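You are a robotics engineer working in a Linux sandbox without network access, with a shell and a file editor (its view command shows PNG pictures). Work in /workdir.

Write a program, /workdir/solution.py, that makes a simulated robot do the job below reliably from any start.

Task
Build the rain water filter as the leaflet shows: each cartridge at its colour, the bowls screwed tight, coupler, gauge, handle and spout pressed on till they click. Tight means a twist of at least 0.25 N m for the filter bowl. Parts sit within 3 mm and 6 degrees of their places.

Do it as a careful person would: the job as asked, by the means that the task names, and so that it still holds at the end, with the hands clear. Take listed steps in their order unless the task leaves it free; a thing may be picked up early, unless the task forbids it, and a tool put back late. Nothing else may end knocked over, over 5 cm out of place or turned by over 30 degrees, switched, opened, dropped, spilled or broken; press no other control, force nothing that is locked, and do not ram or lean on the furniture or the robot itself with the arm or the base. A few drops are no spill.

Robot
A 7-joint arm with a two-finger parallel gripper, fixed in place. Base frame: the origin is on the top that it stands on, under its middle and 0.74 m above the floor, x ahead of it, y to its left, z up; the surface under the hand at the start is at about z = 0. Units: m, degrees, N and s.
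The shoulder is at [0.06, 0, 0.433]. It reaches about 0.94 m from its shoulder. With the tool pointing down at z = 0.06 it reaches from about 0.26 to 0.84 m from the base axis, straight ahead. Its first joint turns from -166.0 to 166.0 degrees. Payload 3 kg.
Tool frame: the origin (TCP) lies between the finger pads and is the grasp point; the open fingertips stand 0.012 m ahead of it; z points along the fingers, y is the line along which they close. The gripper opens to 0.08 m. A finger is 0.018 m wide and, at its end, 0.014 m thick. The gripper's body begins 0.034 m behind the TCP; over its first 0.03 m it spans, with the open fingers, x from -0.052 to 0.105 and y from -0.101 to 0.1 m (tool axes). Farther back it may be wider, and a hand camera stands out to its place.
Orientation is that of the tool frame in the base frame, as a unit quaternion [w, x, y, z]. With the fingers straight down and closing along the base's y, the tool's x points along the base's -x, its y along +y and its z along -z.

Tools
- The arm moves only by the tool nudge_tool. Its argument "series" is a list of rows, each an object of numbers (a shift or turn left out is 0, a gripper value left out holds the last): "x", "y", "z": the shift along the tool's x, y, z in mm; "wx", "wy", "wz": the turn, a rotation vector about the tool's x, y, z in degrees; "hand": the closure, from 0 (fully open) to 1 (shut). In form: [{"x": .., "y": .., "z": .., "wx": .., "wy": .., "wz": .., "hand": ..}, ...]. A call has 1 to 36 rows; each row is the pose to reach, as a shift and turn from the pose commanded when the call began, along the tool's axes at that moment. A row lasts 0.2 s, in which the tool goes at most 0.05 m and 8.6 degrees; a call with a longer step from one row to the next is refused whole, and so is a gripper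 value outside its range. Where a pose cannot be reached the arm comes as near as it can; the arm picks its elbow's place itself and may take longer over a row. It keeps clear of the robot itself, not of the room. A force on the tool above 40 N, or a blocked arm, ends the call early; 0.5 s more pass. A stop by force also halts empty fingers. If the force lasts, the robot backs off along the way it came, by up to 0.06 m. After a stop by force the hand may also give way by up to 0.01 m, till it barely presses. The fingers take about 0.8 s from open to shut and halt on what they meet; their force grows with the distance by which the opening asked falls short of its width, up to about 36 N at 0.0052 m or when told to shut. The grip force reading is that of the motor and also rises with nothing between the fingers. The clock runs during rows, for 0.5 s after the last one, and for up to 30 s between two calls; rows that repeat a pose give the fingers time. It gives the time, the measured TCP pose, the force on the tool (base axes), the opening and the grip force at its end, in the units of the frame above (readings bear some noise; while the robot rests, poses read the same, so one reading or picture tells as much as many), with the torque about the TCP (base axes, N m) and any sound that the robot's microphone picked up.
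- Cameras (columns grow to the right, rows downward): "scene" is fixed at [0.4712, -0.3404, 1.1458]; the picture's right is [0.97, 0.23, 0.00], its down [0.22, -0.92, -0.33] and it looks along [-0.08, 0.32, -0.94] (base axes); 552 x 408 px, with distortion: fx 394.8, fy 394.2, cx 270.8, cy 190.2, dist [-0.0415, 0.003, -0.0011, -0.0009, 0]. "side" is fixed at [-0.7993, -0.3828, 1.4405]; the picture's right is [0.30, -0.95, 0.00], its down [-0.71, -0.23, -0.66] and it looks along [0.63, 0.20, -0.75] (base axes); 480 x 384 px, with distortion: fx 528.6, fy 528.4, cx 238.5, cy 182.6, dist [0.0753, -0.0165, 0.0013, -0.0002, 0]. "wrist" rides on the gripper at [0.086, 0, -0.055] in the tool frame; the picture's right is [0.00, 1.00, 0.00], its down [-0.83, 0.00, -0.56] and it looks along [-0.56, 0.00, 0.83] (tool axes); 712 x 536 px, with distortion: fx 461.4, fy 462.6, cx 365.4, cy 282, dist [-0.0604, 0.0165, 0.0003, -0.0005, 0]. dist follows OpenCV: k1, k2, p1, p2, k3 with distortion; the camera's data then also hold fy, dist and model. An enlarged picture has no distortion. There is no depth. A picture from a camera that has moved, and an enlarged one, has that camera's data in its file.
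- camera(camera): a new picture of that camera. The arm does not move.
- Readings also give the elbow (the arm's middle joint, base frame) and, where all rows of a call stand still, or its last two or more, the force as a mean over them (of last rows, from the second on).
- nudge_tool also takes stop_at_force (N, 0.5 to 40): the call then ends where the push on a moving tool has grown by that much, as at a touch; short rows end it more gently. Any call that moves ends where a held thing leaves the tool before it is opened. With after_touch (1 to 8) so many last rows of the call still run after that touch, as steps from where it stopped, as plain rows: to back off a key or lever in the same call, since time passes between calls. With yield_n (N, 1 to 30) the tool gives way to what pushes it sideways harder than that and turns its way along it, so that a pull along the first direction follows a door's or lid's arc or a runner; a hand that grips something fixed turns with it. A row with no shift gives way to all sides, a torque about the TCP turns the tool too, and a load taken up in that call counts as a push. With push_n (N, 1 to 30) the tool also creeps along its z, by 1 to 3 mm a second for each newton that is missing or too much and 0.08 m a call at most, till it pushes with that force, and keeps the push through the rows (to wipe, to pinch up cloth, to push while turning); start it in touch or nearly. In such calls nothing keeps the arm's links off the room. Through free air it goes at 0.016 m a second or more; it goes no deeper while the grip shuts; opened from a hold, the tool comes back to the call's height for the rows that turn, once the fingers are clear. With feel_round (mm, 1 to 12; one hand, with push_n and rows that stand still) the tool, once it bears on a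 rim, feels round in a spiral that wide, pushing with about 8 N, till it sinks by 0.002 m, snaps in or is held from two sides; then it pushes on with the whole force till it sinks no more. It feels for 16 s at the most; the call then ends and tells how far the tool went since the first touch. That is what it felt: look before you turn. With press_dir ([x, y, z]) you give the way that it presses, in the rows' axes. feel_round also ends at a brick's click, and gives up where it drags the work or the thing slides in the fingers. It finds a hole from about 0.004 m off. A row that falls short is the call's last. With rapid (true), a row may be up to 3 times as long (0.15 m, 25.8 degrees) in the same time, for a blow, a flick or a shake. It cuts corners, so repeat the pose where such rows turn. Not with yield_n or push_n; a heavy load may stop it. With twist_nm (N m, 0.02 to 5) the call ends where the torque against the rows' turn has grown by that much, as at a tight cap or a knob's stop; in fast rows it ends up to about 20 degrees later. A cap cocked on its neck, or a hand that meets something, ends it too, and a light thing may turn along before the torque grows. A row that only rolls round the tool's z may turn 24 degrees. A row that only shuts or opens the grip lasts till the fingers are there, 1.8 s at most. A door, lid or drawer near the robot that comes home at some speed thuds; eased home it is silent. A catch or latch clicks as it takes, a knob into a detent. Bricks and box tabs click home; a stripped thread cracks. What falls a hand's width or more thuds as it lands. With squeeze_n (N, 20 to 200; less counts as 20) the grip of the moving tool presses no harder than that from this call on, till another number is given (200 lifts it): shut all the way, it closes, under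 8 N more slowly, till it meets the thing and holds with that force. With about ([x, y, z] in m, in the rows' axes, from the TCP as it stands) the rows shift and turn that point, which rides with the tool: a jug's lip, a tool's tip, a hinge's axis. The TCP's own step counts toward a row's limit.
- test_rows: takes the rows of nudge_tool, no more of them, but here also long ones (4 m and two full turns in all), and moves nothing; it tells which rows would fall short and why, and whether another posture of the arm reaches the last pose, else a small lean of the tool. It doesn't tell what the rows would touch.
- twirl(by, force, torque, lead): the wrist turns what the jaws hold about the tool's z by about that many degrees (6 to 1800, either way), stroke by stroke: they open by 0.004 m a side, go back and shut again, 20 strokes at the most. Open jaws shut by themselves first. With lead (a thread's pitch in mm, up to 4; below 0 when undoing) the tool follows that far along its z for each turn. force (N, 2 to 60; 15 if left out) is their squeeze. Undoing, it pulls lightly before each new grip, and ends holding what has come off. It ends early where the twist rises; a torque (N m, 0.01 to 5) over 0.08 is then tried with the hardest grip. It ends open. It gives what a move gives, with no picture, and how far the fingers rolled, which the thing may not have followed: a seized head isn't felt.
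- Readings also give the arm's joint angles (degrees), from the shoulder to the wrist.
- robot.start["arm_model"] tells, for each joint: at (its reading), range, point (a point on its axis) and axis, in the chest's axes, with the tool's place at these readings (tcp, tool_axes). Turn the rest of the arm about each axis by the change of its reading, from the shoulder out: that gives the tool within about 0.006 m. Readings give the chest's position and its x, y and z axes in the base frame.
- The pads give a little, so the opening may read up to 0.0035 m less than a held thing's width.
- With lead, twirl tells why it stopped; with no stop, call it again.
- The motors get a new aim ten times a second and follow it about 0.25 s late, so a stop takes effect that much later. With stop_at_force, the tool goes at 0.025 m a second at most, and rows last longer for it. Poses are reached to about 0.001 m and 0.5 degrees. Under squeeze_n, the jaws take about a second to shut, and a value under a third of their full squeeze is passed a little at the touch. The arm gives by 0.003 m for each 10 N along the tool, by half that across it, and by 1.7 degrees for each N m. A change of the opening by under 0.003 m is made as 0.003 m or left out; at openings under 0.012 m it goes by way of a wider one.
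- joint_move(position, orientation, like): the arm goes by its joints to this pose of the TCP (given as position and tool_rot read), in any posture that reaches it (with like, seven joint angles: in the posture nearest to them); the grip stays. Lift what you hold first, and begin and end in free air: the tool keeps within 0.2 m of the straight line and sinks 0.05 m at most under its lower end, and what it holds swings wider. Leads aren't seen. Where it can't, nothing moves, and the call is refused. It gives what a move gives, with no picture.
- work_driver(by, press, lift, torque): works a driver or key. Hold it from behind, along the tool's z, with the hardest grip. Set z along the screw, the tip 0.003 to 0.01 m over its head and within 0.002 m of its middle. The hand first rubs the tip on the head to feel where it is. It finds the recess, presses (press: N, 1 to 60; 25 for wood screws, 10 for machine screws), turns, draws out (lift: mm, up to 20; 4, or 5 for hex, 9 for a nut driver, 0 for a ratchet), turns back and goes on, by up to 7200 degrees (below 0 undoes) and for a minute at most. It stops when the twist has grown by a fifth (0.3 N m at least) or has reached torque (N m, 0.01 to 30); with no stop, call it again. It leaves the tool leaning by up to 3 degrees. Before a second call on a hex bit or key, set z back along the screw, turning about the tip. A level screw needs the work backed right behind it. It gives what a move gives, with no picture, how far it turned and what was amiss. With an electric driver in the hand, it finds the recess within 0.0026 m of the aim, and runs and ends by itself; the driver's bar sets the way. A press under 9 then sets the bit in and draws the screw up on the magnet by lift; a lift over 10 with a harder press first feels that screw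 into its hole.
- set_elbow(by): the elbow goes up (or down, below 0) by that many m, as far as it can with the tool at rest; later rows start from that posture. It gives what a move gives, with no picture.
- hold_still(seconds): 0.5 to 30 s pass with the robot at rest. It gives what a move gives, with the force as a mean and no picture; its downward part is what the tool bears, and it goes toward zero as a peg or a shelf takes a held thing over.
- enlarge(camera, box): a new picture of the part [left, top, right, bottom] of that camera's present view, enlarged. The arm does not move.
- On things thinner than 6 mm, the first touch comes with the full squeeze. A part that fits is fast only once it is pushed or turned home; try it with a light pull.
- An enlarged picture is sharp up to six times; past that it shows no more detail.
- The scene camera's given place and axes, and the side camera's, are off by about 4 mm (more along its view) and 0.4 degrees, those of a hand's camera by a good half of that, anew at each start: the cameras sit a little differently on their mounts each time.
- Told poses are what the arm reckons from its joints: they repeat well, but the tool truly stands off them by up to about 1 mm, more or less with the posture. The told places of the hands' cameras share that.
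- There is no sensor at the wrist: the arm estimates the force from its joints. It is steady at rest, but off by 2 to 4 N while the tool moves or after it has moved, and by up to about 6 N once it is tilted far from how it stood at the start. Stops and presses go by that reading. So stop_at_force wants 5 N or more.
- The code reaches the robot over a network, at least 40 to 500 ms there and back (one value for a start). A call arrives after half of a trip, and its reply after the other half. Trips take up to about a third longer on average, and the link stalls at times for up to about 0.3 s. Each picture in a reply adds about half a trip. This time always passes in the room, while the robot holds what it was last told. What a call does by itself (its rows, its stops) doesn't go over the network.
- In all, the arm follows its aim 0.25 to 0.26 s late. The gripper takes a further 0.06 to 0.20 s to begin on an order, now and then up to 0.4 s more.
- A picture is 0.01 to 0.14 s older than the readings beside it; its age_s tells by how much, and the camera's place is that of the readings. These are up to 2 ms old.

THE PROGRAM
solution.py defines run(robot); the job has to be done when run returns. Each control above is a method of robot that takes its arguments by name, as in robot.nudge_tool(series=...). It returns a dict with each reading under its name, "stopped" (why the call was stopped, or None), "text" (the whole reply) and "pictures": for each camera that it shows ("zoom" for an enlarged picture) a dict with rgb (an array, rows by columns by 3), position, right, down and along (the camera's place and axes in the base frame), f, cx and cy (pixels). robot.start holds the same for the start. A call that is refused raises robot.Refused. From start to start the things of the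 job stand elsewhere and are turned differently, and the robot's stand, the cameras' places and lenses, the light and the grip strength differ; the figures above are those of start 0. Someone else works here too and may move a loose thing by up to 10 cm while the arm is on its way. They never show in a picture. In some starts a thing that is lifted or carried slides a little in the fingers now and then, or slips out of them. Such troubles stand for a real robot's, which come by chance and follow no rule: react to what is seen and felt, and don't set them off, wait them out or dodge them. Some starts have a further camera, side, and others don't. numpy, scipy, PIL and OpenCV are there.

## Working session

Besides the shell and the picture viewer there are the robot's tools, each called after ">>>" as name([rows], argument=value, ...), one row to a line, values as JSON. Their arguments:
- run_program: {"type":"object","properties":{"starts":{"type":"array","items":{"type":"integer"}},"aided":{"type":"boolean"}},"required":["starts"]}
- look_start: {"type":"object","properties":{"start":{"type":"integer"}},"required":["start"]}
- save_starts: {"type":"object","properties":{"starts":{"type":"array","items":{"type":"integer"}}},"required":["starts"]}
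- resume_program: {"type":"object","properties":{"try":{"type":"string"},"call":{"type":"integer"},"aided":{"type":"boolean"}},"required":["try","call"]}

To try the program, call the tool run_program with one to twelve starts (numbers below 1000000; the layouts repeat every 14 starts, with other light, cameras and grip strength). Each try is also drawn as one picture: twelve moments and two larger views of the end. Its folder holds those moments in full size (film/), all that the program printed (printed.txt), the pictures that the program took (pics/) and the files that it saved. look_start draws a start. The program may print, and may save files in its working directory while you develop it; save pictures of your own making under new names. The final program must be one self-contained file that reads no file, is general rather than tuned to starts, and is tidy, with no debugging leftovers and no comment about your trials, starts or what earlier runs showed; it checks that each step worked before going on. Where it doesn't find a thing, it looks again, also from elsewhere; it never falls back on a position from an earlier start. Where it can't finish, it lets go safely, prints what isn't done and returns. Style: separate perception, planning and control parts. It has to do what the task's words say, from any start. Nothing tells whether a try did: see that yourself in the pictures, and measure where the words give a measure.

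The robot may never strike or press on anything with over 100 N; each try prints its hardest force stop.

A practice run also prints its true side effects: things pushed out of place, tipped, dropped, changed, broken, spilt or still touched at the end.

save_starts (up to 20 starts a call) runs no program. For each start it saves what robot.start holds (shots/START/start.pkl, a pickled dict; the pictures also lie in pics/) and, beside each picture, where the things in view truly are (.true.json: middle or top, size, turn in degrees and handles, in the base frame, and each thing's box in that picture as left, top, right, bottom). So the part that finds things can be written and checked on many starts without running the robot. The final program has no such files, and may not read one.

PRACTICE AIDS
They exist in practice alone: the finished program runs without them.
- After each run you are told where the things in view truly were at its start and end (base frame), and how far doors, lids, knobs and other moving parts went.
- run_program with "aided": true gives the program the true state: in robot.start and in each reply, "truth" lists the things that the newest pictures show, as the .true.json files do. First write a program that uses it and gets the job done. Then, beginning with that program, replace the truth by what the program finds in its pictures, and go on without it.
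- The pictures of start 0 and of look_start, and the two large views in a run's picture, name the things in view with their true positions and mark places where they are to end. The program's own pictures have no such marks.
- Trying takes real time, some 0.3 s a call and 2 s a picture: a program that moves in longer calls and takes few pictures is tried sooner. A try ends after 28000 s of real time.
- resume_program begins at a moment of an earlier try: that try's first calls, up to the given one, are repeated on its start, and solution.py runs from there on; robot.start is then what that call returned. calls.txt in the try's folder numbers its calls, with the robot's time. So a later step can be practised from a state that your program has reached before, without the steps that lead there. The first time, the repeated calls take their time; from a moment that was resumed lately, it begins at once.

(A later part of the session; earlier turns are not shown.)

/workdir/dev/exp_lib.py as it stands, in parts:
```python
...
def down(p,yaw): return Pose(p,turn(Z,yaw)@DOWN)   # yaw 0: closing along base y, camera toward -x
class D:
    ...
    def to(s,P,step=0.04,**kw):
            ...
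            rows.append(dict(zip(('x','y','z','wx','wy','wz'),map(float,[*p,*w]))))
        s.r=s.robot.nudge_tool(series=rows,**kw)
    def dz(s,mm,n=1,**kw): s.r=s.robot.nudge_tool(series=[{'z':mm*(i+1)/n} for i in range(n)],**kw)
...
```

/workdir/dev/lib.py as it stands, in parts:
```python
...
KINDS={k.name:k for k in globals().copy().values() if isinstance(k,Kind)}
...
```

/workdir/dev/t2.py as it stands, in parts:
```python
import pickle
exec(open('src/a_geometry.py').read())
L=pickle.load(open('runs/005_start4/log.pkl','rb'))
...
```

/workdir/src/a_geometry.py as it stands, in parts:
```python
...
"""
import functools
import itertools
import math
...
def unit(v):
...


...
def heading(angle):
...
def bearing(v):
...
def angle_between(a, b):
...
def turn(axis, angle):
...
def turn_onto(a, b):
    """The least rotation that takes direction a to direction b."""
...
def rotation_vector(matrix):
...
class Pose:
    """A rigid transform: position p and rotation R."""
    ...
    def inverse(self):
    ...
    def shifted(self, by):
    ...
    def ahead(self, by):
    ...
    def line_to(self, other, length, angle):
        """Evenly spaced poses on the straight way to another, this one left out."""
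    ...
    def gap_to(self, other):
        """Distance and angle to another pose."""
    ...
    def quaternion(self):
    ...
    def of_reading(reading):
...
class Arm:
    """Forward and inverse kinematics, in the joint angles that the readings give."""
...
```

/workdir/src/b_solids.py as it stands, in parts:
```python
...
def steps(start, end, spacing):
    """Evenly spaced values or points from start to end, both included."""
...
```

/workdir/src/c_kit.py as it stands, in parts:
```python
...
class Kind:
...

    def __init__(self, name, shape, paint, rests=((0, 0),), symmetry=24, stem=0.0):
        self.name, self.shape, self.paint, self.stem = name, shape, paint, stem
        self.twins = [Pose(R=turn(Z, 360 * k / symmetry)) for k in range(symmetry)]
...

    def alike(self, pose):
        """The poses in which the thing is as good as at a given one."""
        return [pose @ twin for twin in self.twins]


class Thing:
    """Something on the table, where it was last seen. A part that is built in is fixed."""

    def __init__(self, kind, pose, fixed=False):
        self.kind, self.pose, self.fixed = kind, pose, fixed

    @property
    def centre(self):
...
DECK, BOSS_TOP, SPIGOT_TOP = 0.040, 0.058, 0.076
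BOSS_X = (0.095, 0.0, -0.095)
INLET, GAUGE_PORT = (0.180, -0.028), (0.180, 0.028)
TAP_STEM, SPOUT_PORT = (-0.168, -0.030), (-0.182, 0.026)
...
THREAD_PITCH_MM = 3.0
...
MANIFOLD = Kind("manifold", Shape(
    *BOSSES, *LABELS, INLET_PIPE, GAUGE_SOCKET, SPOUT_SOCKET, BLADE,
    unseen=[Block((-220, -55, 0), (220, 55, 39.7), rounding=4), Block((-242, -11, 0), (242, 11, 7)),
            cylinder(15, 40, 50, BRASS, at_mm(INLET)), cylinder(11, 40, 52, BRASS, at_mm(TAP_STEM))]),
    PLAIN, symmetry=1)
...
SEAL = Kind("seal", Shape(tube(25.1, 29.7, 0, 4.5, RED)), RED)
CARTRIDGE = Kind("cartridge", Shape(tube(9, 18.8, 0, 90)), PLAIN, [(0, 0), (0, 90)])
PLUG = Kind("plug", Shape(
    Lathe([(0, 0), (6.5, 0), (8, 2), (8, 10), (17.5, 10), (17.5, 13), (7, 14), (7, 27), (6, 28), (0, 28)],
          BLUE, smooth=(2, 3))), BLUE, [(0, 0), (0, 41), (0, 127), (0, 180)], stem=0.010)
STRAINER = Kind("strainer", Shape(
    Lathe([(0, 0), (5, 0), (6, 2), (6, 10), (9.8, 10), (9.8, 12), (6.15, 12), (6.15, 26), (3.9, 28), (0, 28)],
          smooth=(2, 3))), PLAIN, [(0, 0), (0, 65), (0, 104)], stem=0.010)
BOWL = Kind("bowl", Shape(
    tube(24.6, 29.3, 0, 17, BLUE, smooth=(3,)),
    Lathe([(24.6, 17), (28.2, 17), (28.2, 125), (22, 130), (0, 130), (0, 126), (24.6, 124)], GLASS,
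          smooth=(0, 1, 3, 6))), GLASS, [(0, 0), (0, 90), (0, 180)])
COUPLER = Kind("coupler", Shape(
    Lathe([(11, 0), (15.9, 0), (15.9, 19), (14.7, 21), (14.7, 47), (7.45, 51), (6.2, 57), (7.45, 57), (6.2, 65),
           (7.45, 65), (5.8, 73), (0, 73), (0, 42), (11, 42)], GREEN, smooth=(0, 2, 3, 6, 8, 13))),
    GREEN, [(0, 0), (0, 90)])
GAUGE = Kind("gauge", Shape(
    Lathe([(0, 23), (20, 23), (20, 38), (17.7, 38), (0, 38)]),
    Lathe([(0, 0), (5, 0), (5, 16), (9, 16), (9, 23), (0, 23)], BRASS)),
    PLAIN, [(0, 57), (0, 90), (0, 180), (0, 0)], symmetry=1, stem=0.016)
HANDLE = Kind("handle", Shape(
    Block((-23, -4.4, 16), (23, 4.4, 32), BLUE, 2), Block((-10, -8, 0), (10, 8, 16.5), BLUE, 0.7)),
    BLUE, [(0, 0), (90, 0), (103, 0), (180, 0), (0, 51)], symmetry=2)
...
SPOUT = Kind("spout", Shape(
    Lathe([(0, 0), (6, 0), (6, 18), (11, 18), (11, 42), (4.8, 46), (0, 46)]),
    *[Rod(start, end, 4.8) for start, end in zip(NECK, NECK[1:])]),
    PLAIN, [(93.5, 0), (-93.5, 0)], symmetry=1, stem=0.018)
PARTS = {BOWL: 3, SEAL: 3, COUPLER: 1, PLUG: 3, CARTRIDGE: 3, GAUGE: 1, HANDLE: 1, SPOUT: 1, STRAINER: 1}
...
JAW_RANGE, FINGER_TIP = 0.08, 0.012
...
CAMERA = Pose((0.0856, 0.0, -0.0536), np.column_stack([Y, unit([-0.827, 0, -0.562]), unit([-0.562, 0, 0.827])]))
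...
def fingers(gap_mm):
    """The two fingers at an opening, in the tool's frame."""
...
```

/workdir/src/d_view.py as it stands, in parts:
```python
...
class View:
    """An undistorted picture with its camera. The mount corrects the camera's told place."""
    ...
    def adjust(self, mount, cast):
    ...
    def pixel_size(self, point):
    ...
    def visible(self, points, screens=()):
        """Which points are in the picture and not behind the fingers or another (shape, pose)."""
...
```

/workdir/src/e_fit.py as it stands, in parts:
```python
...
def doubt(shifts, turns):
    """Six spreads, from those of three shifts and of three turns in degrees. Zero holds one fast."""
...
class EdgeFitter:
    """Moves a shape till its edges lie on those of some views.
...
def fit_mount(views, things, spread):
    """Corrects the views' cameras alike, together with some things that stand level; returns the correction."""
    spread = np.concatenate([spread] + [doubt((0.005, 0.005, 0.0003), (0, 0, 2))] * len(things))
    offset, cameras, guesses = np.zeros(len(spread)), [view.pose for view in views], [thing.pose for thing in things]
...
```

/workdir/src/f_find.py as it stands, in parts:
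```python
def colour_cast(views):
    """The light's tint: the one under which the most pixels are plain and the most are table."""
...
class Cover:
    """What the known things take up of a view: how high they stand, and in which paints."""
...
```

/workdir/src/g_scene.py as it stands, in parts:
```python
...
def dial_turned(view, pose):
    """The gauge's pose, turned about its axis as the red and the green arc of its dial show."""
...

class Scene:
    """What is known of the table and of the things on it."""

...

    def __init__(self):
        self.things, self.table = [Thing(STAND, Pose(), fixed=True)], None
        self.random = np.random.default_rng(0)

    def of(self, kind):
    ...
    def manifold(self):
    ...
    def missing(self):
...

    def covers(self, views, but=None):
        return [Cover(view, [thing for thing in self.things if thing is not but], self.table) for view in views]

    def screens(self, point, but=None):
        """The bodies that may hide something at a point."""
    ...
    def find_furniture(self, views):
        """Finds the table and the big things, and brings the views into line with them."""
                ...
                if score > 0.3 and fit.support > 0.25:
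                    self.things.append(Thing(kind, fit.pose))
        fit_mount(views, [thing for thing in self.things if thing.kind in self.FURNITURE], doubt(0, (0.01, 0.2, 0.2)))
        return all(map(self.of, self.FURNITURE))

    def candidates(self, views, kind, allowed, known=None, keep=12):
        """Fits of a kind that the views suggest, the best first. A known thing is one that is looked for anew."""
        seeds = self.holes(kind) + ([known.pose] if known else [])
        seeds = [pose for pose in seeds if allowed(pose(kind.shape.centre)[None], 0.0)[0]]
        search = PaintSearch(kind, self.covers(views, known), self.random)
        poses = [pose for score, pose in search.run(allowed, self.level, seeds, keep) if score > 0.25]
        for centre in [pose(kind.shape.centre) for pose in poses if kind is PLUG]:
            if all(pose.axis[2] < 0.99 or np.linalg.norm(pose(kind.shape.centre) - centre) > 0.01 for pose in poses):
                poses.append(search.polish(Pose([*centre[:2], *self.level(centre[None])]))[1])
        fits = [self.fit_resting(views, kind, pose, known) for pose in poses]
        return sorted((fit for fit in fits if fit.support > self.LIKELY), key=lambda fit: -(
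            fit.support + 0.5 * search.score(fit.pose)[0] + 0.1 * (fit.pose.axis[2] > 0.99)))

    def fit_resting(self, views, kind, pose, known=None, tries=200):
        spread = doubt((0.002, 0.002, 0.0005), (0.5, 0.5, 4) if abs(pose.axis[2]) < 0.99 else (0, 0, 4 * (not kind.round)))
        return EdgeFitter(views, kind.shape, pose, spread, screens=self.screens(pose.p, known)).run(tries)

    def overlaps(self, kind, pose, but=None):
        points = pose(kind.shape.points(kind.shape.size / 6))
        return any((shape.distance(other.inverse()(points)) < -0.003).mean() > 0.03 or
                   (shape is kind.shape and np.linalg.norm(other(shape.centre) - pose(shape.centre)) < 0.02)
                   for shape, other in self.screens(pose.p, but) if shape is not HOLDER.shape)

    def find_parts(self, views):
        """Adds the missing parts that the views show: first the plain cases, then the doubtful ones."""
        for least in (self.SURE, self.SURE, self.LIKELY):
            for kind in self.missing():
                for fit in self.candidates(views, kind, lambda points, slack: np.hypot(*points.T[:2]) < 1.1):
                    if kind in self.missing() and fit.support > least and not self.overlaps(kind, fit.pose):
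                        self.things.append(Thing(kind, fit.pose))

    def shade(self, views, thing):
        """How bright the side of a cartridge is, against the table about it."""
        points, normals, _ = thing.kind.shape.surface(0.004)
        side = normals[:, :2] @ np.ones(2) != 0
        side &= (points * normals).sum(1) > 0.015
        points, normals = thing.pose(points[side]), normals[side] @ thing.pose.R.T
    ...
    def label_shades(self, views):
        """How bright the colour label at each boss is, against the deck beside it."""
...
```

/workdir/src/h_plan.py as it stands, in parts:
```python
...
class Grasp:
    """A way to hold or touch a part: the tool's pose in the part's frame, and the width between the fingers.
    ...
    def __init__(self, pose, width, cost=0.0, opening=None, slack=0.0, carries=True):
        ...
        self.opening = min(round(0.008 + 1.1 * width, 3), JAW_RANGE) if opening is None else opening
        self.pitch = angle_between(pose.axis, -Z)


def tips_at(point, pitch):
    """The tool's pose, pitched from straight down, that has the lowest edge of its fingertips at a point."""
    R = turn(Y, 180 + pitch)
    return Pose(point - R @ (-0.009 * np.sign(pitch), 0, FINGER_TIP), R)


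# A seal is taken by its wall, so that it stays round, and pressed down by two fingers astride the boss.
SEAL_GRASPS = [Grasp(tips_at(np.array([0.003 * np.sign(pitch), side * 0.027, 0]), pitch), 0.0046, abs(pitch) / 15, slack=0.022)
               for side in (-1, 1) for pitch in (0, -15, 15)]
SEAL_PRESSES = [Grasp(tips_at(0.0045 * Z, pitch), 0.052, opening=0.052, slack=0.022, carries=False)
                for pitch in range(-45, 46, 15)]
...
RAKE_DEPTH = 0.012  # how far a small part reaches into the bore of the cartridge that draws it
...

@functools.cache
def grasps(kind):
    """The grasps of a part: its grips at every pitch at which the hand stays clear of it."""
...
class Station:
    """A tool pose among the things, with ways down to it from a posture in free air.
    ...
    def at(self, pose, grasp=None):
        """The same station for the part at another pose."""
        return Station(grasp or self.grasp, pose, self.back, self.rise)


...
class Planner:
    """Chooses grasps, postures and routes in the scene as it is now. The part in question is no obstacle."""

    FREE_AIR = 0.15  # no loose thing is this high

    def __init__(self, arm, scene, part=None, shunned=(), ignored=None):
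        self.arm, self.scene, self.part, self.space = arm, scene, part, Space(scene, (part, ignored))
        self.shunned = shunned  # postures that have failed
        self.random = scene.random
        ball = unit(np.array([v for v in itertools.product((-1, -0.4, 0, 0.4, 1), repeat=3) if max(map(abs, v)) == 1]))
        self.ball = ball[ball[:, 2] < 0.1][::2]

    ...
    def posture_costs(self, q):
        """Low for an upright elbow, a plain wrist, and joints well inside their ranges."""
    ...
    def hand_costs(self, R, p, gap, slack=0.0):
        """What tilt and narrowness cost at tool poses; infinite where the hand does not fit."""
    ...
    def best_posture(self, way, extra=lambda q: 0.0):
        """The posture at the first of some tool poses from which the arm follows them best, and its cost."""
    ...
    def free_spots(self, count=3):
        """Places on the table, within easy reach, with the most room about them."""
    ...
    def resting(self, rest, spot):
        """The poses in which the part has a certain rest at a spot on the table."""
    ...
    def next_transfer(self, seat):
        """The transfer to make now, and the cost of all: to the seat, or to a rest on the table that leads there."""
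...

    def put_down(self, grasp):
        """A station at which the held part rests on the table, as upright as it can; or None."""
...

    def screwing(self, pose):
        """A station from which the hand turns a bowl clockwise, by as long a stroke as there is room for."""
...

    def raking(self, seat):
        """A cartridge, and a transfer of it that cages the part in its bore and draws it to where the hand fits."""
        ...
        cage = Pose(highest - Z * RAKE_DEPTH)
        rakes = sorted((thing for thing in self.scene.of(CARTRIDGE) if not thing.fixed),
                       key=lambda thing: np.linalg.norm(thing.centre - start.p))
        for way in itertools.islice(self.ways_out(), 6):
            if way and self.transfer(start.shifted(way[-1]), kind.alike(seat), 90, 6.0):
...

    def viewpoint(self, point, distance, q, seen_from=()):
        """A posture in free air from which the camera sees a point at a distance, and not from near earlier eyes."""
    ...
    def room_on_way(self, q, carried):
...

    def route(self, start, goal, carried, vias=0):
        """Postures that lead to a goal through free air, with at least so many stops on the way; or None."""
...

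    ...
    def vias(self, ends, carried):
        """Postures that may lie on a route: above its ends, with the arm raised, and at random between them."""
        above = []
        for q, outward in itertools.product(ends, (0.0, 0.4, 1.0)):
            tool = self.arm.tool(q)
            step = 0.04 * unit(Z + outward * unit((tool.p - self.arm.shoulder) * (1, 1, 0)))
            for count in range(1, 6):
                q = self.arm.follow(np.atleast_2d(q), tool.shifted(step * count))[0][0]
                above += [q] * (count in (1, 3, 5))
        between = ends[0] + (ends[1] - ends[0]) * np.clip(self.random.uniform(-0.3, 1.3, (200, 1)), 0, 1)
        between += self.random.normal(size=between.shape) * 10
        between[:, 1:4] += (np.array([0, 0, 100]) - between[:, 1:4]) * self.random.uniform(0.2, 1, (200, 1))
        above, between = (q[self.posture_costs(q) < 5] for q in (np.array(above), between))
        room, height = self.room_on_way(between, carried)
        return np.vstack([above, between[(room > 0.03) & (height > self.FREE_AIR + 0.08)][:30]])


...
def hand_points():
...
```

```bash
cd /workdir && cat > /tmp/d2.py <<'E'
exec(open('/workdir/dev/lib.py').read())
np.set_printoptions(precision=0)
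arm=Arm(pickle.load(open('/workdir/shots/0/start.pkl','rb')))
for f in sorted(glob.glob('/tmp/nr*.pkl'))[::3]:
    a,b,pts,T,tab=pickle.load(open(f,'rb')); S=Scene(); S.table=tab; S.things=[Thing(KINDS[n],Pose(p,R)) for n,p,R in T]; P=Planner(arm,S); e=np.array([a,b])
    r,h=P.room_on_way(e,pts); V=P.vias(e,pts); print(f,a,b,r*1000,h*1000,P.posture_costs(e)*10,len(V))
    end=e[np.abs(e[:,4]).argmax()]
    for v in V[np.argsort(np.linalg.norm(V-end,axis=1))[[0,2,5,9]]]:
        q=np.linspace(end,v,9); r,h=P.room_on_way(q,pts); print(v,r*1000,h*1000,P.posture_costs(q).max().round(1))
E
OMP_NUM_THREADS=1 python /tmp/d2.py
```

```text
/tmp/nr0_279.pkl [  23.   32.   -0.  113.   -4.   66. -185.] [-108.   24.   42.  152.  155.  -27. -137.] [24. 24.] [157. 150.] [ 0. 19.] 39
[ -97.   12.   15.  115.  154.  -30. -140.] [24. 24.  4. 14. 36. 36. 36. 36. 36.] [150. 156. 167. 183. 203. 229. 260. 296. 338.] 2.4
[ -78.    3.   10.  107.  142.   -8. -146.] [24.  8.  8. 36. 36. 36. 36. 36. 36.] [150. 155. 172. 200. 242. 294. 339. 396. 463.] 1.9
[ -77.   15.   12.  117.  113.    6. -156.] [24.  8.  0. 24. 36. 36. 36. 36. 36.] [150. 143. 146. 158. 177. 202. 236. 270. 313.] 1.9
[ -17.    9.    6.  110.   41.   32. -168.] [24.  0. 24. 36. 36. 14.  4.  8. 36.] [150. 141. 152. 179. 220. 270. 324. 382. 436.] 1.9
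/tmp/nr12_298.pkl [ -94.   23.   18.  136.  -18.   23. -201.] [ 27.  20.   1. 140.  -1.  20. -77.] [36. 14.] [129. 129.] [5. 0.] 44
[ -95.   22.   20.  131.  -15.   29. -203.] [36. 36. 36. 36. 36. 36. 36. 36. 36.] [129. 132. 136. 139. 143. 146. 150. 154. 157.] 0.8
[ -97.   17.   21.  137.  -13.   28. -204.] [36. 36. 36. 36. 36. 36. 36. 36. 36.] [129. 134. 139. 144. 149. 154. 159. 164. 169.] 1.1
[ -93.   26.   22.  105.  -12.   52. -206.] [36. 36. 36. 36. 36. 36. 36. 24. 14.] [129. 143. 158. 174. 191. 210. 229. 249. 270.] 1.7
[  -8.    6.   -2.  113.  -19.   30. -120.] [36. 36. 36. 14.  0.  0.  0. 24. 36.] [129. 159. 193. 230. 271. 315. 361. 410. 460.] 0.5
/tmp/nr1_249.pkl [ -67.   24.   42.  152.  155.  -27. -137.] [-16.  26.  -4. 125.   1.  44.  -5.] [24. 36.] [130. 130.] [19.  0.] 24
[ -63.   15.   33.  124.  151.  -28. -151.] [24. 24.  2.  4. 14. 36. 36. 36. 36.] [130. 134. 142. 152. 166. 182. 202. 225. 251.] 2.1
[ -45.   11.   26.  131.  153.  -25. -140.] [24. 24.  8.  4. 14. 24. 36. 36. 36.] [130. 134. 140. 149. 160. 175. 192. 212. 234.] 1.9
[ -76.    9.   16.  125.  134.  -20. -121.] [24. 14.  0.  8. 36. 36. 36. 36. 36.] [130. 132. 139. 152. 171. 196. 227. 263. 305.] 1.9
[-13.  16.   5. 128.  54.  26. -48.] [24.  0.  0. 14. 36. 36. 36. 36. 36.] [130. 114. 112. 122. 140. 164. 186. 209. 232.] 1.9
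/tmp/nr6_356.pkl [   2.   34.  -43.  154.  122.  -25. -197.] [-21. -17.  -5. 168.  13.  73.  11.] [36. 36.] [ 87. 124.] [13.  7.] 39
[  25.   12.  -18.  125.  128.  -25. -203.] [36. 36. 36. 24. 14. 14. 24. 36. 36.] [ 87.  80.  80.  87. 101. 123. 153. 190. 234.] 1.5
[   9.    8.  -16.  125.   89.   12. -160.] [36. 36. 36.  0.  0.  0.  0.  8. 36.] [ 87.  69.  67.  80. 108. 151. 207. 274. 335.] 1.7
[  -4.   -0.  -14.  135.   85.    9. -116.] [36. 36. 36.  8.  0.  0.  0.  8. 36.] [ 87.  71.  72.  89. 123. 171. 220. 266. 322.] 1.8
[  0.  -1.  -1. 106.  58.  36. -74.] [36. 36.  0.  0.  0. 24. 36. 36. 36.] [ 87.  67.  87. 145. 220. 297. 390. 488. 581.] 1.7
/tmp/nr9_296.pkl [  -2.   16.   65.  159.  -59.   34. -197.] [ 56.  79. -67. 159. 115.  27.  -9.] [24. 36.] [150. 189.] [ 8. 12.] 41
[ 52.  79. -73. 157. 108.  28.  -9.] [36. 36. 36. 36. 36. 36. 36. 36. 36.] [189. 192. 196. 199. 203. 206. 210. 214. 217.] 1.2
[ 58.  75. -75. 162. 105.  27.  -7.] [36. 36. 36. 36. 36. 36. 36. 36. 36.] [189. 194. 200. 205. 210. 215. 220. 224. 229.] 1.2
[ 65.  74. -93. 166.  83.  30.  -0.] [36. 36. 36. 36. 36. 36. 36. 36. 36.] [189. 206. 223. 239. 254. 269. 283. 296. 309.] 1.4
[ 51.  22. -18. 116. 126.  36.  -9.] [36. 24. 24.  0.  0.  0.  0.  0. 36.] [189. 140.  81.  42.  28.  43.  91. 165. 260.] 1.2
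```

```bash
cd /workdir && python - <<'E'
s=open('src/h_plan.py').read()
i=s.index('        above = []\n'); j=s.index('        between = ends[0] +')
s=s[:i]+'''        above = []
        for q in np.tile(ends, (2, 1)):
            for _ in range(7):
                near = q + self.random.normal(size=(50, 7)) * 6
                room, height = self.room_on_way(near, carried)
                q = near[(5 * room + height - 0.02 * self.posture_costs(near)).argmax()]
                above.append(q)
'''+s[j:]
s=s.replace('''        above, between = (q[self.posture_costs(q) < 5] for q in (np.array(above), between))
''','''        between = between[self.posture_costs(between) < 5]
''').replace("route: above its ends, with the arm raised, and at random between them.","route: climbing away from its ends, and between them with the arm raised.")
open('src/h_plan.py','w').write(s)
E
cat > /tmp/d2.py <<'E'
exec(open('/workdir/dev/lib.py').read())
np.set_printoptions(precision=0)
arm=Arm(pickle.load(open('/workdir/shots/0/start.pkl','rb')))
for f in sorted(glob.glob('/tmp/nr*.pkl')):
    a,b,pts,T,tab=pickle.load(open(f,'rb')); S=Scene(); S.table=tab; S.things=[Thing(KINDS[n],Pose(p,R)) for n,p,R in T]; P=Planner(arm,S); t=time.time()
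    r=P.route(a,b,pts); print(f,r and len(r),'%.1f'%(time.time()-t),end='; ')
E
OMP_NUM_THREADS=1 python /tmp/d2.py
```

```text
/tmp/nr0_279.pkl None 2.6; /tmp/nr0_285.pkl 4 0.4; /tmp/nr11_257.pkl 3 0.3; /tmp/nr12_298.pkl 3 0.5; /tmp/nr12_319.pkl 3 2.4; /tmp/nr1_243.pkl None 2.6; /tmp/nr1_249.pkl 3 0.5; /tmp/nr1_277.pkl 4 0.8; /tmp/nr6_335.pkl 2 0.6; /tmp/nr6_356.pkl 3 1.7; /tmp/nr7_303.pkl None 3.2; /tmp/nr8_304.pkl 3 2.0; /tmp/nr9_296.pkl None 3.1; 
```

```bash
cd /workdir && cat > /tmp/d2.py <<'E'
exec(open('/workdir/dev/lib.py').read())
np.set_printoptions(precision=0)
arm=Arm(pickle.load(open('/workdir/shots/0/start.pkl','rb')))
for f in ['/tmp/nr0_279.pkl','/tmp/nr9_296.pkl']:
    a,b,pts,T,tab=pickle.load(open(f,'rb')); S=Scene(); S.table=tab; S.things=[Thing(KINDS[n],Pose(p,R)) for n,p,R in T]; P=Planner(arm,S); e=np.array([a,b])
    V=P.vias(e,pts); r,h=P.room_on_way(V[:14],pts); print(a,b,len(V)); print(np.column_stack([V[:14],r*1000,h*1000,P.posture_costs(V[:14])*10])[[0,1,3,6,7,8,10,13]])
    for v in (V[6],V[13]):
        w=V[28:][np.linalg.norm(V[28:]-v,axis=1).argmin()]; q=np.linspace(v,w,9); r,h=P.room_on_way(q,pts); print(w,r*1000,h*1000,P.posture_costs(q).max().round(1))
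E
OMP_NUM_THREADS=1 python /tmp/d2.py
```

```text
[  23.   32.   -0.  113.   -4.   66. -185.] [-108.   24.   42.  152.  155.  -27. -137.] 58
[[  22.   23.    6.  101.   -5.   64. -191.   36.  317.    1.]
 [  18.    9.    6.   93.   -6.   73. -194.   36.  513.    1.]
 [  24.   -5.    2.   66.  -14.   75. -193.   36.  889.    1.]
 [  18.  -20.    2.   39.    1.   55. -183.   36. 1201.    6.]
 [-105.   18.   47.  154.  152.  -22. -140.   36.  155.   13.]
 [-113.    6.   43.  149.  152.  -23. -138.   36.  210.   14.]
 [-117.   -8.   36.  129.  141.  -24. -136.   36.  404.   13.]
 [-118.  -30.   23.   87.  132.  -13. -133.   36.  911.   13.]]
[  25.   12.   -4.   86.   -9.   60. -188.] [36. 36. 36. 36. 36. 36. 36. 36. 36.] [1201. 1184. 1134. 1067.  990.  897.  791.  683.  576.] 0.6
[-107.    5.   21.  118.  161.  -13. -131.] [36. 36. 36. 36. 24. 14. 14. 24. 36.] [911. 847. 779. 707. 632. 558. 488. 423. 364.] 2.6
[  -2.   16.   65.  159.  -59.   34. -197.] [ 56.  79. -67. 159. 115.  27.  -9.] 58
[[ -10.   11.   68.  146.  -57.   30. -196.   36.  221.    8.]
 [ -13.   -2.   69.  138.  -57.   39. -199.   36.  305.    9.]
 [  -8.  -16.   64.  111.  -65.   41. -198.   36.  584.    9.]
 [ -24.  -22.   53.   80.  -72.   56. -189.   36.  912.    8.]
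 [  44.   89.  -79.  163.  125.   25.  -10.   36.  280.   14.]
 [  31.   89.  -96.  170.  112.   29.  -15.   36.  359.   25.]
 [  51.   86. -114.  159.  112.   27.  -16.   36.  476.   15.]
 [  53.   74. -150.  131.  110.   37.  -13.   36.  787.   17.]]
[  10.    2.   40.  121.  -63.   32. -193.] [36. 36. 36. 36. 36. 36. 36. 36. 36.] [912. 866. 815. 752. 685. 616. 549. 483. 420.] 0.8
[ 77.  20. -20. 114. 109.  35. -22.] [36. 36. 36. 36.  0.  0.  2. 36. 36.] [787. 706. 585. 462. 354. 276. 239. 242. 289.] 1.7
```

```bash
cd /workdir && python - <<'E'
s=open('src/h_plan.py').read()
i=s.index('    def route(self'); j=s.index('@functools.cache\ndef hand_points')
s=s[:i]+'''    def route(self, start, goal, carried, direct=True):
        """Postures that lead to a goal through free air, or None: two trees grow from its ends till they meet."""
        ends = np.array([start, goal])
        end_room, end_height = self.room_on_way(ends, carried)
        dearest = max(5.0, 1.3 * self.posture_costs(ends).max())

        def free(a, b):
            q = np.linspace(a, b, 2 + int(np.abs(b - a).max() / 3))[1:]
            away = np.abs(q[:, None] - ends).max(2)
            room, height = self.room_on_way(q, carried)
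            return ((room >= np.minimum((0.6 * end_room + 0.0007 * np.maximum(away - 6, 0)).min(1), 0.024)).all()
                    and (height >= np.minimum((end_height - 0.01 + 0.002 * away).min(1), self.FREE_AIR)).all()
                    and self.posture_costs(q).max() <= dearest)

        def grow(tree, target, strides):
            way = min(tree, key=lambda way: np.linalg.norm(way[-1] - target))
            for _ in range(strides):
                step = (target - way[-1]) / max(np.linalg.norm(target - way[-1]) / self.random.uniform(8, 50), 1.0)
                if not step.any() or not free(way[-1], way[-1] + step):
                    break
                way = way + [way[-1] + step]
                tree.append(way)
            return way

        if direct and free(start, goal):
            return [goal]
        trees = [[ends[0]]], [[ends[1]]]
        for attempt in range(600):
            target = ends[0] + (ends[1] - ends[0]) * np.clip(self.random.uniform(-0.5, 1.5), 0, 1)
            target[1:4] += (np.array([5, 0, 100]) - target[1:4]) * self.random.random()
            own = grow(trees[attempt % 2], target + self.random.normal(size=7) * (5 + attempt / 10), 3)
            other = grow(trees[1 - attempt % 2], own[-1], 20)
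            if np.allclose(own[-1], other[-1]):
                way, stops = (own + other[-2::-1])[::-1 if attempt % 2 else 1], [0]
                while stops[-1] < len(way) - 1:
                    last = len(way) - 1 if direct or len(stops) > 1 else len(way) // 2
                    stops.append(next((index for index in range(last, stops[-1] + 1, -1)
                                       if free(way[stops[-1]], way[index])), stops[-1] + 1))
                return [way[index] for index in stops[1:]]
        return None


'''+s[j:]
open('src/h_plan.py','w').write(s)
E
cat > /tmp/d2.py <<'E'
exec(open('/workdir/dev/lib.py').read())
np.set_printoptions(precision=0)
arm=Arm(pickle.load(open('/workdir/shots/0/start.pkl','rb')))
for f in sorted(glob.glob('/tmp/nr*.pkl')):
    a,b,pts,T,tab=pickle.load(open(f,'rb')); S=Scene(); S.table=tab; S.things=[Thing(KINDS[n],Pose(p,R)) for n,p,R in T]; P=Planner(arm,S); t=time.time()
    r=P.route(a,b,pts); print(f,r and len(r),'%.1f'%(time.time()-t),end='; ')
E
OMP_NUM_THREADS=1 python /tmp/d2.py
```

```text
/tmp/nr0_279.pkl 2 0.6; /tmp/nr0_285.pkl 4 1.5; /tmp/nr11_257.pkl 3 0.5; /tmp/nr12_298.pkl 5 0.5; /tmp/nr12_319.pkl 5 0.5; /tmp/nr1_243.pkl 2 0.9; /tmp/nr1_249.pkl 4 0.7; /tmp/nr1_277.pkl 4 1.9; /tmp/nr6_335.pkl 3 0.6; /tmp/nr6_356.pkl 5 0.6; /tmp/nr7_303.pkl 4 0.7; /tmp/nr8_304.pkl 4 1.1; /tmp/nr9_296.pkl 4 1.7; 
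```

```bash
cd /workdir && cat >> src/c_kit.py <<'E'
class Seat:
    """Where a part goes (mm, in the manifold's frame), how deep it goes in, and the push that sets it (N)."""

    def __init__(self, name, kind, place, foot, depth, push=0.0, clicks=False, yaw=0.0):
        self.name, self.kind, self.depth, self.push, self.clicks = name, kind, depth / 1000, push, clicks
        self.pose = Pose((*place, foot / 1000), turn(Z, yaw))


def on_bosses(kind, foot, depth, push=0.0):
    return [Seat(f"{kind.name} {number}", kind, (x, 0), foot, depth, push) for number, x in enumerate(BOSS_X, 1)]


FIRM = 30.0
LEAFLET = [on_bosses(SEAL, 40, 18), on_bosses(CARTRIDGE, 58, 18), on_bosses(PLUG, 138, 10, FIRM), on_bosses(BOWL, 45, 13),
           [Seat("strainer", STRAINER, INLET, 62, 10, FIRM)],
           [Seat("coupler", COUPLER, INLET, 50, 24, FIRM, True), Seat("gauge", GAUGE, GAUGE_PORT, 42, 16, FIRM, True, 180)],
           [Seat("spout", SPOUT, SPOUT_PORT, 44, 18, FIRM, True, 90), Seat("handle", HANDLE, TAP_STEM, 52, 12, FIRM, True)]]


E
cat > src/i_hand.py <<'E'
# ======================================================================================
# Control: the robot's calls, the handling of one part, and the job as a whole
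# ======================================================================================

class Setback(Exception):
    """A step has not gone as planned."""


class Hand:
    """The robot's calls, with its last readings and the sounds that it has heard."""

    GIVE_ALONG, GIVE_ACROSS = 0.0003, 0.00015  # how far the arm yields to each newton
    TOUCH, BUMP = 6.0, 11.0  # forces that end a move

    def __init__(self, robot):
        self.robot, self.reading, self.sounds = robot, robot.start, []

    def call(self, name, **arguments):
        reply = getattr(self.robot, name)(**arguments)
        if "joint angles" in reply:
            self.reading = reply
        if reply.get("heard"):
            self.sounds.append(str(reply["heard"]))
        return reply

    @property
    def tool(self):
        return Pose.of_reading(self.reading)

    @property
    def q(self):
        return np.array(self.reading["joint angles"], float)

    @property
    def gap(self):
        return self.reading["finger_gap"]

    @property
    def force(self):
        return np.array(self.reading["ft_force"], float)

    def rows(self, poses):
        back = self.tool.inverse()
        return [dict(zip(("x", "y", "z", "wx", "wy", "wz"), map(float, [*(1000 * step.p), *rotation_vector(step.R)])))
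                for step in (back @ pose for pose in poses)]

    def way(self, poses, length, angle=6.0):
        return [pose for start, end in zip([self.tool, *poses], poses) for pose in start.line_to(end, length, angle)]

    def can_follow(self, *poses):
        return not self.call("test_rows", series=self.rows(self.way(poses, 0.03, 15)[:36])).get("would fall short")

    def move(self, *poses, guard=BUMP, length=0.008):
        """Goes straight through some poses and stops at a rise in force; tells whether it got there."""
        way = self.way(poses, length)
        for first in range(0, len(way), 34):
            some = way[first:first + 34]
            if self.call("nudge_tool", series=self.rows(some + some[-1:]), stop_at_force=guard)["stopped"]:
                return False
        distance, angle = self.tool.gap_to(poses[-1])
        return distance < 0.002 + guard * self.GIVE_ALONG and angle < 2.5

    def swing(self, arm, goal, halvings=2):
        """Goes to a posture by the joints, in pieces short enough for their way to be known."""
        start = self.q
        pieces = int(np.abs(goal - start)[:6].max() / 55) + 1
        for q in np.linspace(start, goal, pieces + 1)[1:]:
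            pose = arm.tool(q)
            try:
                reply = self.call("joint_move", position=pose.p.tolist(), orientation=pose.quaternion(), like=q.tolist())
            except self.robot.Refused:
                if not (halvings and all(self.swing(arm, stop, halvings - 1) for stop in ((self.q + q) / 2, q))):
                    return False
            else:
                if reply["stopped"]:
                    raise Setback(f"the arm stopped on its way: {reply['stopped']}")
        return True

    def open_to(self, gap):
        if abs(gap - self.gap) > 0.0015:
            self.call("nudge_tool", series=[{"hand": float(1 - gap / JAW_RANGE)}])

    def shut(self, squeeze=200.0):
        self.call("nudge_tool", series=[{"hand": 1.0}] * 3, squeeze_n=squeeze)

    def give(self, force):
        """How far the arm yields to a force."""
        axis = self.tool.axis
        return self.GIVE_ACROSS * force + (self.GIVE_ALONG - self.GIVE_ACROSS) * axis * (axis @ force)

    def shift(self, by):
        """A short, slow shift of the aim, for work in touch."""
        self.call("nudge_tool", series=self.rows(self.way([self.tool.shifted(by)], 0.0015) + [self.tool.shifted(by)]))

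    def press(self, free, limit, floor, done=lambda: False):
        """Presses straight down till the push stays at a limit, it is done, or the tool is at a floor.

        The force is reckoned from its reading in free air. Sideways force is given way to.
        """
        for _ in range(24):
            load, height = self.force - free, self.tool.p[2]
            if done() or height < floor:
                break
            sideways = load * (1, 1, 0) * max(1 - 3.0 / max(np.linalg.norm(load[:2]), 1e-6), 0)
            more = np.clip(limit + 1.0 - load[2], 0, 10)
            self.shift(self.give(0.7 * sideways - more * Z) if load[2] > 3 or load[2] + more > limit
                       else self.give(0.7 * sideways) - 0.002 * Z)
            if load[2] > limit - 3 and height - self.tool.p[2] < 0.0002:
                break

    def relax(self, free):
        """Takes the load off the tool."""
        for _ in range(3):
            if np.linalg.norm(self.force - free) > 4.0:
                self.shift(self.give(0.85 * (self.force - free)))

    def picture(self):
        height, width = 536, 712
        return self.call("enlarge", camera="wrist", box=[0, 0, width, height])["pictures"]["zoom"]


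E
cat > src/j_work.py <<'E'
class Worker:
    """Looks at things, and picks, carries and places one part at a time."""

    def __init__(self, robot):
        self.hand, self.arm, self.scene = Hand(robot), Arm(robot.start), Scene()
        self.mount, self.cast = Pose(), (0.05, -0.005)
        self.held, self.grasp = None, None  # the part in the fingers, and how it sits there
        self.way_back = []  # tool poses that lead back to free air
        self.shunned = []

    def planner(self, part=None):
        return Planner(self.arm, self.scene, part or self.held, self.shunned)

    def look(self):
        if self.held:
            self.held.pose = self.hand.tool @ self.grasp.pose.inverse()
        return View(self.hand.picture(), self.mount, self.cast, [(fingers(round(1000 * self.hand.gap)), self.hand.tool)])

    def go(self, posture):
        """Goes through free air to a posture."""
        carried = hand_points()
        if self.held:
            carried = np.concatenate([carried, self.grasp.pose.inverse()(self.held.kind.shape.points(0.012))])
        planner = self.planner()
        for attempt in range(3):
            stops = planner.route(self.hand.q, posture, carried, direct=attempt == 0)
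            if stops is None:
                break
            if all(self.hand.swing(self.arm, stop) for stop in stops):
                return self.check_hold()
        self.shunned.append(posture)
        raise Setback("no way there")

    def look_at(self, point, distance, seen_from=()):
        """A view of a point from about a distance, or None if the arm cannot get one."""
        for reach in (1.0, 1.25, 1.6):
            posture = self.planner().viewpoint(point, reach * distance, self.hand.q, [view.pose for view in seen_from])
            if posture is not None:
                with contextlib.suppress(Setback):
                    self.go(posture)
                    return self.look()
        return None

    def enter(self, station):
        """Goes to the top of a station, and makes sure that the arm can get down from there."""
        self.go(station.posture)
        self.way_back = [station.top]
        if not self.hand.can_follow(station.above if self.held else station.aside, station.tool, *station.work):
            self.shunned.append(station.posture)
            raise Setback("the arm cannot get down there")

    def advance(self, *poses):
        """Moves among the things, where nothing should be met."""
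        arrived = self.hand.move(*poses)
        self.check_hold()
        if not arrived:
            self.shunned.append(self.hand.q)
            raise Setback("something is in the way")

    def retreat(self):
        way, self.way_back = self.way_back, []
        if way and not self.hand.move(*way, guard=25.0, length=0.012):
            self.hand.move(self.hand.tool.shifted(Z * max(way[-1].p[2] - self.hand.tool.p[2], 0.01)), guard=25.0)

    def check_hold(self):
        if self.held and self.hand.gap < 0.4 * self.grasp.width:
            part, self.held = self.held, None
            self.scene.lose(part, self.hand.tool.p * (1, 1, 0))
            raise Setback("it has slipped out of the fingers")

    def sight(self, part, station, view, thorough):
        """The station for the part as a view shows it."""
        if not self.scene.shows(view, part):
            return station
        pose = self.scene.find_again([view], part, thorough)
        if pose is None:
            self.scene.lose(part, part.centre)
            raise Setback("it is not where it was")
        part.pose = pose
        pose = part.kind.nearest(pose, station.pose)
        distance, angle = pose.gap_to(station.pose)
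        tool = pose @ station.grasp.pose
        if distance > 0.012 or angle > 12 or (distance > 0.002 and np.isinf(self.planner(part).hand_costs(
                tool.R[None], tool.p[None], station.grasp.opening, station.grasp.slack)[0])):
            raise Setback("it lies otherwise than it seemed")
        return station.at(pose)

    def pick(self, part, station):
        """Takes the part and lifts it to free air."""
        grasp = station.grasp
        self.hand.open_to(grasp.opening)
        if not any(self.scene.in_sight(pose @ CAMERA, part) for pose in (station.top, station.aside.shifted(0.04 * Z))):
            view = self.look_at(part.centre, 0.25)
            station = self.sight(part, station, view, True) if view else station
        self.enter(station)
        station = self.sight(part, station, self.look(), True)
        tips = station.aside(fingers(round(1000 * grasp.opening)).corners)[:, 2].min()
        clear = np.clip(part.pose(part.kind.shape.corners)[:, 2].max() + 0.012 - tips, 0.03, station.rise)
        self.advance(station.top, station.aside.shifted(clear * Z))
        station = self.sight(part, station, self.look(), False)
        self.way_back = [station.aside, station.top]
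        if grasp.slack:
            self.advance(station.aside.shifted(clear * Z), station.tool.shifted(0.005 * Z))
            if not self.hand.move(station.tool.shifted(-0.0005 * Z), guard=Hand.TOUCH, length=0.001):
                self.hand.shift(0.0003 * Z)
        else:
            self.advance(station.aside.shifted(clear * Z), station.aside, station.tool)
        self.hand.shut()
        if not 0.7 * grasp.width - 0.001 < self.hand.gap < grasp.width + 0.003:
            self.hand.open_to(grasp.opening)
            self.shunned.append(self.hand.q)
            raise Setback(f"the fingers closed to {1000 * self.hand.gap:.0f} mm")
        settled = station.pose.inverse() @ Pose(self.hand.tool.p, station.tool.R)
        self.held, self.grasp = part, grasp.moved_to(settled.shifted(-settled.R[:, 1] * ((settled.p - grasp.pose.p) @ settled.R[:, 1])))
        part.fixed, self.way_back = False, [station.above, station.top]
        self.hand.move(station.tool.shifted(0.022 * Z), guard=32.0)
        self.retreat()
        self.check_hold()

    def look_at_held(self):
        """A view, from which the held part's place in the fingers is brought up to date."""
        view, tool, part = self.look(), self.hand.tool, self.held
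        fit = fit_held(view, part, tool)
        if fit.support > Scene.LIKELY:
            part.pose = fit.pose
            self.grasp = self.grasp.moved_to(fit.pose.inverse() @ tool)
        view.hand.append(part.body)
        return view

    def hover(self, station, height, locate):
        """Brings the held part to a height over its goal, which views locate; returns the station as corrected."""
        self.enter(station)
        views, planned = [], station
        for attempt in range(5):
            views.append(self.look_at_held())
            goal = self.held.kind.nearest(locate(views[-2:]), planned.pose)
            station = planned.at(goal, self.grasp.in_line_with(planned.grasp, self.held.kind))
            distance, angle = station.tool.gap_to(planned.tool)
            if distance > 0.015 or angle > 10:
                raise Setback("it has shifted in the fingers")
            aim = station.tool.shifted(Z * min(height, station.rise))
            self.way_back = [station.above, station.top]
            distance, angle = self.hand.tool.gap_to(aim)
            self.advance(*[station.above] * (attempt == 0), aim)
            if attempt and distance < 0.0015 and angle < 1.2:
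                break
        return station

    def release(self, station, opening=None):
        """Lets go of the held part where it is, and goes back to free air."""
        part, tool = self.held, self.hand.tool
        part.pose, self.held = tool @ self.grasp.pose.inverse(), None
        self.hand.open_to(opening or self.grasp.opening)
        self.way_back = [tool.ahead(-station.back), tool.ahead(-station.back).shifted(Z * station.rise)]
        self.retreat()

    def put_down(self, station):
        """Sets the held part on the table."""
        part = self.held
        station = self.hover(station, 0.015, lambda views: station.pose)
        free = self.hand.force
        self.hand.move(station.tool.shifted(-0.003 * Z), guard=Hand.TOUCH, length=0.001)
        self.check_hold()
        if self.hand.tool.p[2] > station.tool.p[2] + 0.006:
            raise Setback("the place on the table is taken")
        self.hand.relax(free)
        self.release(station)
        part.pose = station.pose

    def rake(self, part, station):
        """Cages a small part in the bore of the held cartridge and draws it along the station's work."""
        def locate(views):
            part.pose = self.scene.fit_resting(views, part.kind, part.pose, (part, self.held)).pose
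            return station.pose.shifted(part.centre - centre)

        centre = part.centre
        caged = self.hover(station, RAKE_DEPTH + 0.015, locate)
        self.advance(caged.tool)
        way = [caged.tool.shifted(pose.p - station.tool.p) for pose in station.work]
        self.hand.move(*way[:-1])
        part.pose = part.pose.shifted((self.hand.tool.p - caged.tool.p) * (1, 1, 0))
        self.way_back = [self.hand.tool.shifted(0.06 * Z)]
        self.retreat()
        self.check_hold()

    def insert(self, seat, station, locate):
        """Sets the held part into its seat and presses it home; tells whether it is felt or heard to be there."""
        station = self.hover(station, seat.depth + 0.008, locate)
        hand, home, free = self.hand, station.tool.p[2], self.hand.force
        hand.sounds.clear()
        hand.move(station.tool.shifted(-0.002 * Z), guard=Hand.TOUCH, length=0.001)
        self.check_hold()
        if hand.tool.p[2] - home > seat.depth - 0.003:
            hand.press(free, 10.0, home + seat.depth - 0.003)
        if hand.tool.p[2] - home > seat.depth - 0.002:
            hand.call("nudge_tool", series=[{}] * 3, push_n=max(0.8 * seat.push, 8.0), feel_round=4.0,
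                      press_dir=(-Z @ hand.tool.R).tolist())
            self.check_hold()
        if hand.tool.p[2] - home > seat.depth - 0.002:
            hand.relax(free)
            raise Setback("it does not go in")
        if seat.push:
            for limit in (seat.push, seat.push + 6):
                if not hand.sounds and (limit == seat.push or seat.clicks or hand.tool.p[2] > home + 0.0015):
                    hand.press(free, limit, home - 0.006, lambda: seat.clicks and hand.sounds)
        sunk = hand.tool.p[2] < home + 0.002
        hand.relax(free)
        self.release(station)
        return bool(hand.sounds) if seat.clicks else sunk

    def hang_seal(self, station, locate):
        """Sets the held seal on top of its boss, and lets it go so that it hangs round the boss."""
        station = self.hover(station, 0.026, locate)
        free = self.hand.force
        self.hand.move(station.tool.shifted(-0.003 * Z), guard=Hand.TOUCH, length=0.001)
        self.check_hold()
        if self.hand.tool.p[2] > station.tool.p[2] + 0.005:
            raise Setback("it does not get down to the boss")
        self.hand.relax(free)
        self.release(station, 0.009)

    def push_home(self, part, station, locate, limit):
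        """Presses on a part that sits high, with the fingertips."""
        self.hand.open_to(station.grasp.opening)
        self.enter(station)
        station = station.at(part.kind.nearest(locate([self.look()]), station.pose))
        self.way_back = [station.aside, station.top]
        self.advance(station.top, station.aside.shifted(0.024 * Z), station.tool.shifted(0.024 * Z))
        free = self.hand.force
        self.hand.sounds.clear()
        self.hand.move(station.tool.shifted(-0.001 * Z), guard=Hand.TOUCH, length=0.001)
        self.hand.press(free, limit, station.tool.p[2] - 0.003)
        self.hand.relax(free)
        self.way_back = [station.above, station.top]
        self.retreat()

    def screw(self, station, locate):
        """Turns a bowl down its thread, stroke by stroke, till it is tight."""
        hand = self.hand
        hand.open_to(station.grasp.opening)
        self.enter(station)
        stroke = 15 * len(station.work)
        station = station.at(BOWL.nearest(locate([self.look()]), station.pose))
        self.way_back = [station.aside, station.top]
        self.advance(station.top, station.aside, station.tool)
        turned = 0.0
        while turned < 1500:
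            hand.shut()
            if not 0.054 < hand.gap < 0.062:
                hand.open_to(station.grasp.opening)
                raise Setback("the fingers do not find the bowl")
            start = hand.tool
            arc = [station.tool.turned(turn(Z, -angle), station.pose.p).shifted(-Z * THREAD_PITCH_MM / 1000 * angle / 360)
                   for angle in steps(0, stroke, 5.0)[1:]]
            stopped = hand.call("nudge_tool", series=hand.rows(arc), twist_nm=0.5)["stopped"]
            angle = start.gap_to(hand.tool)[1]
            turned += angle
            print("stroke", round(turned), stopped, hand.reading["torque"], hand.force, hand.tool.p[2], hand.sounds)
            hand.open_to(station.grasp.opening)
            back = [station.tool.turned(turn(Z, -part), station.pose.p) for part in steps(angle, 0, 7.5)[1:]]
            hand.call("nudge_tool", series=hand.rows(back))
            if stopped:
                break
        self.retreat()
        return turned


E
cat > src/k_job.py <<'E'
class Job(Worker):
    """Surveys the table, and builds the parts in as the leaflet orders."""

    TRIES = 9  # setbacks that one seat may have

    def __init__(self, robot):
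        super().__init__(robot)
        self.built, self.labels = {}, {}  # the part at each seat that is done; the shade of each cartridge's label
        self.setbacks = collections.Counter()

    def sweep(self, radius=0.5, height=0.78, bearings=(-105, -70, -35, 0, 35, 70, 105)):
        """Views straight down from high up, all round the robot's front."""
        views = []
        for angle in sorted(bearings, reverse=self.hand.q[0] > 0):
            out = heading(angle)
            camera = Pose(self.arm.shoulder * (1, 1, 0) + radius * out + height * Z, np.column_stack([np.cross(out, Z), -out, -Z]))
            posture, _ = self.planner().best_posture([camera @ CAMERA.inverse()])
            with contextlib.suppress(Setback):
                if posture is not None:
                    self.go(posture)
                    views.append(self.look())
        return views

    def survey(self):
        self.hand.call("nudge_tool", series=self.hand.rows(self.hand.way([self.hand.tool.shifted(0.12 * Z)], 0.03)))
        views = self.sweep()
        self.cast = colour_cast(views)
        for view in views:
            view.adjust(self.mount, self.cast)
        if not self.scene.find_furniture(views):
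            views += self.sweep(0.42, 0.7, (-120, -85, -50, -15, 15, 50, 85, 120))
            if not self.scene.find_furniture(views):
                raise Setback("the manifold, the rack, the block of fittings or the leaflet is not to be seen")
        near = []
        for x in (0.1, -0.1, 0.05, -0.05, 0.0):
            view = self.look_at(self.scene.manifold.pose((x, 0, DECK)), 0.3, near)
            near += [view] if view else []
        self.mount = self.scene.calibrate(near, views)
        self.labels = dict(zip(LEAFLET[1], self.scene.label_shades(near)))
        self.scene.find_parts(views + near)
        self.search()

    def search(self):
        """Looks for the parts that are missing: about where they were lost, then from high up, then from lower down."""
        for place in self.scene.lost_at[:]:
            views = []
            for distance in (0.36, 0.42):
                view = self.look_at(place, distance, views) if self.scene.missing() else None
                if view:
                    views.append(view)
                    self.scene.refresh(views)
        self.scene.lost_at.clear()
        for radius, height, bearings in ((0.5, 0.78, range(-105, 106, 35)), (0.36, 0.55, range(-120, 121, 30)),
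                                         (0.66, 0.55, range(-100, 101, 25))):
            if self.scene.missing():
                self.scene.refresh(self.sweep(radius, height, bearings))

    def place_of(self, seat):
        return self.scene.manifold.pose @ seat.pose

    def goal_of(self, seat):
        """The pose in which a part is let go at its seat."""
        return self.place_of(seat).shifted(Z * {SEAL: BOSS_TOP - DECK, BOWL: 0.007}.get(seat.kind, 0.0))

    def locator(self, seat, pose):
        """What tells from views where a pose at a seat lies."""
        under = self.built[LEAFLET[1][LEAFLET[2].index(seat)]] if seat.kind is PLUG else self.scene.manifold
        return lambda views: self.scene.correction(views, under, pose.p, self.held) @ pose

    def part_for(self, seat):
        """The loose part for a seat: the cartridge of its colour, or else the one that is nearest."""
        if seat.kind in self.scene.missing():
            self.search()
        loose = [thing for thing in self.scene.of(seat.kind) if not thing.fixed]
        if not loose or (seat.kind is CARTRIDGE and CARTRIDGE in self.scene.missing()):
            raise Setback("it is not to be found")
        if seat.kind is CARTRIDGE:
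            seats = sorted((other for other in self.labels if other not in self.built), key=self.labels.get)
            return sorted(loose, key=lambda thing: thing.shade)[seats.index(seat)]
        if self.held in loose:
            return self.held
        loose.sort(key=lambda thing: np.linalg.norm(thing.centre - self.place_of(seat).p))
        return loose[self.setbacks[seat] // 3 % len(loose)]

    def set_aside(self):
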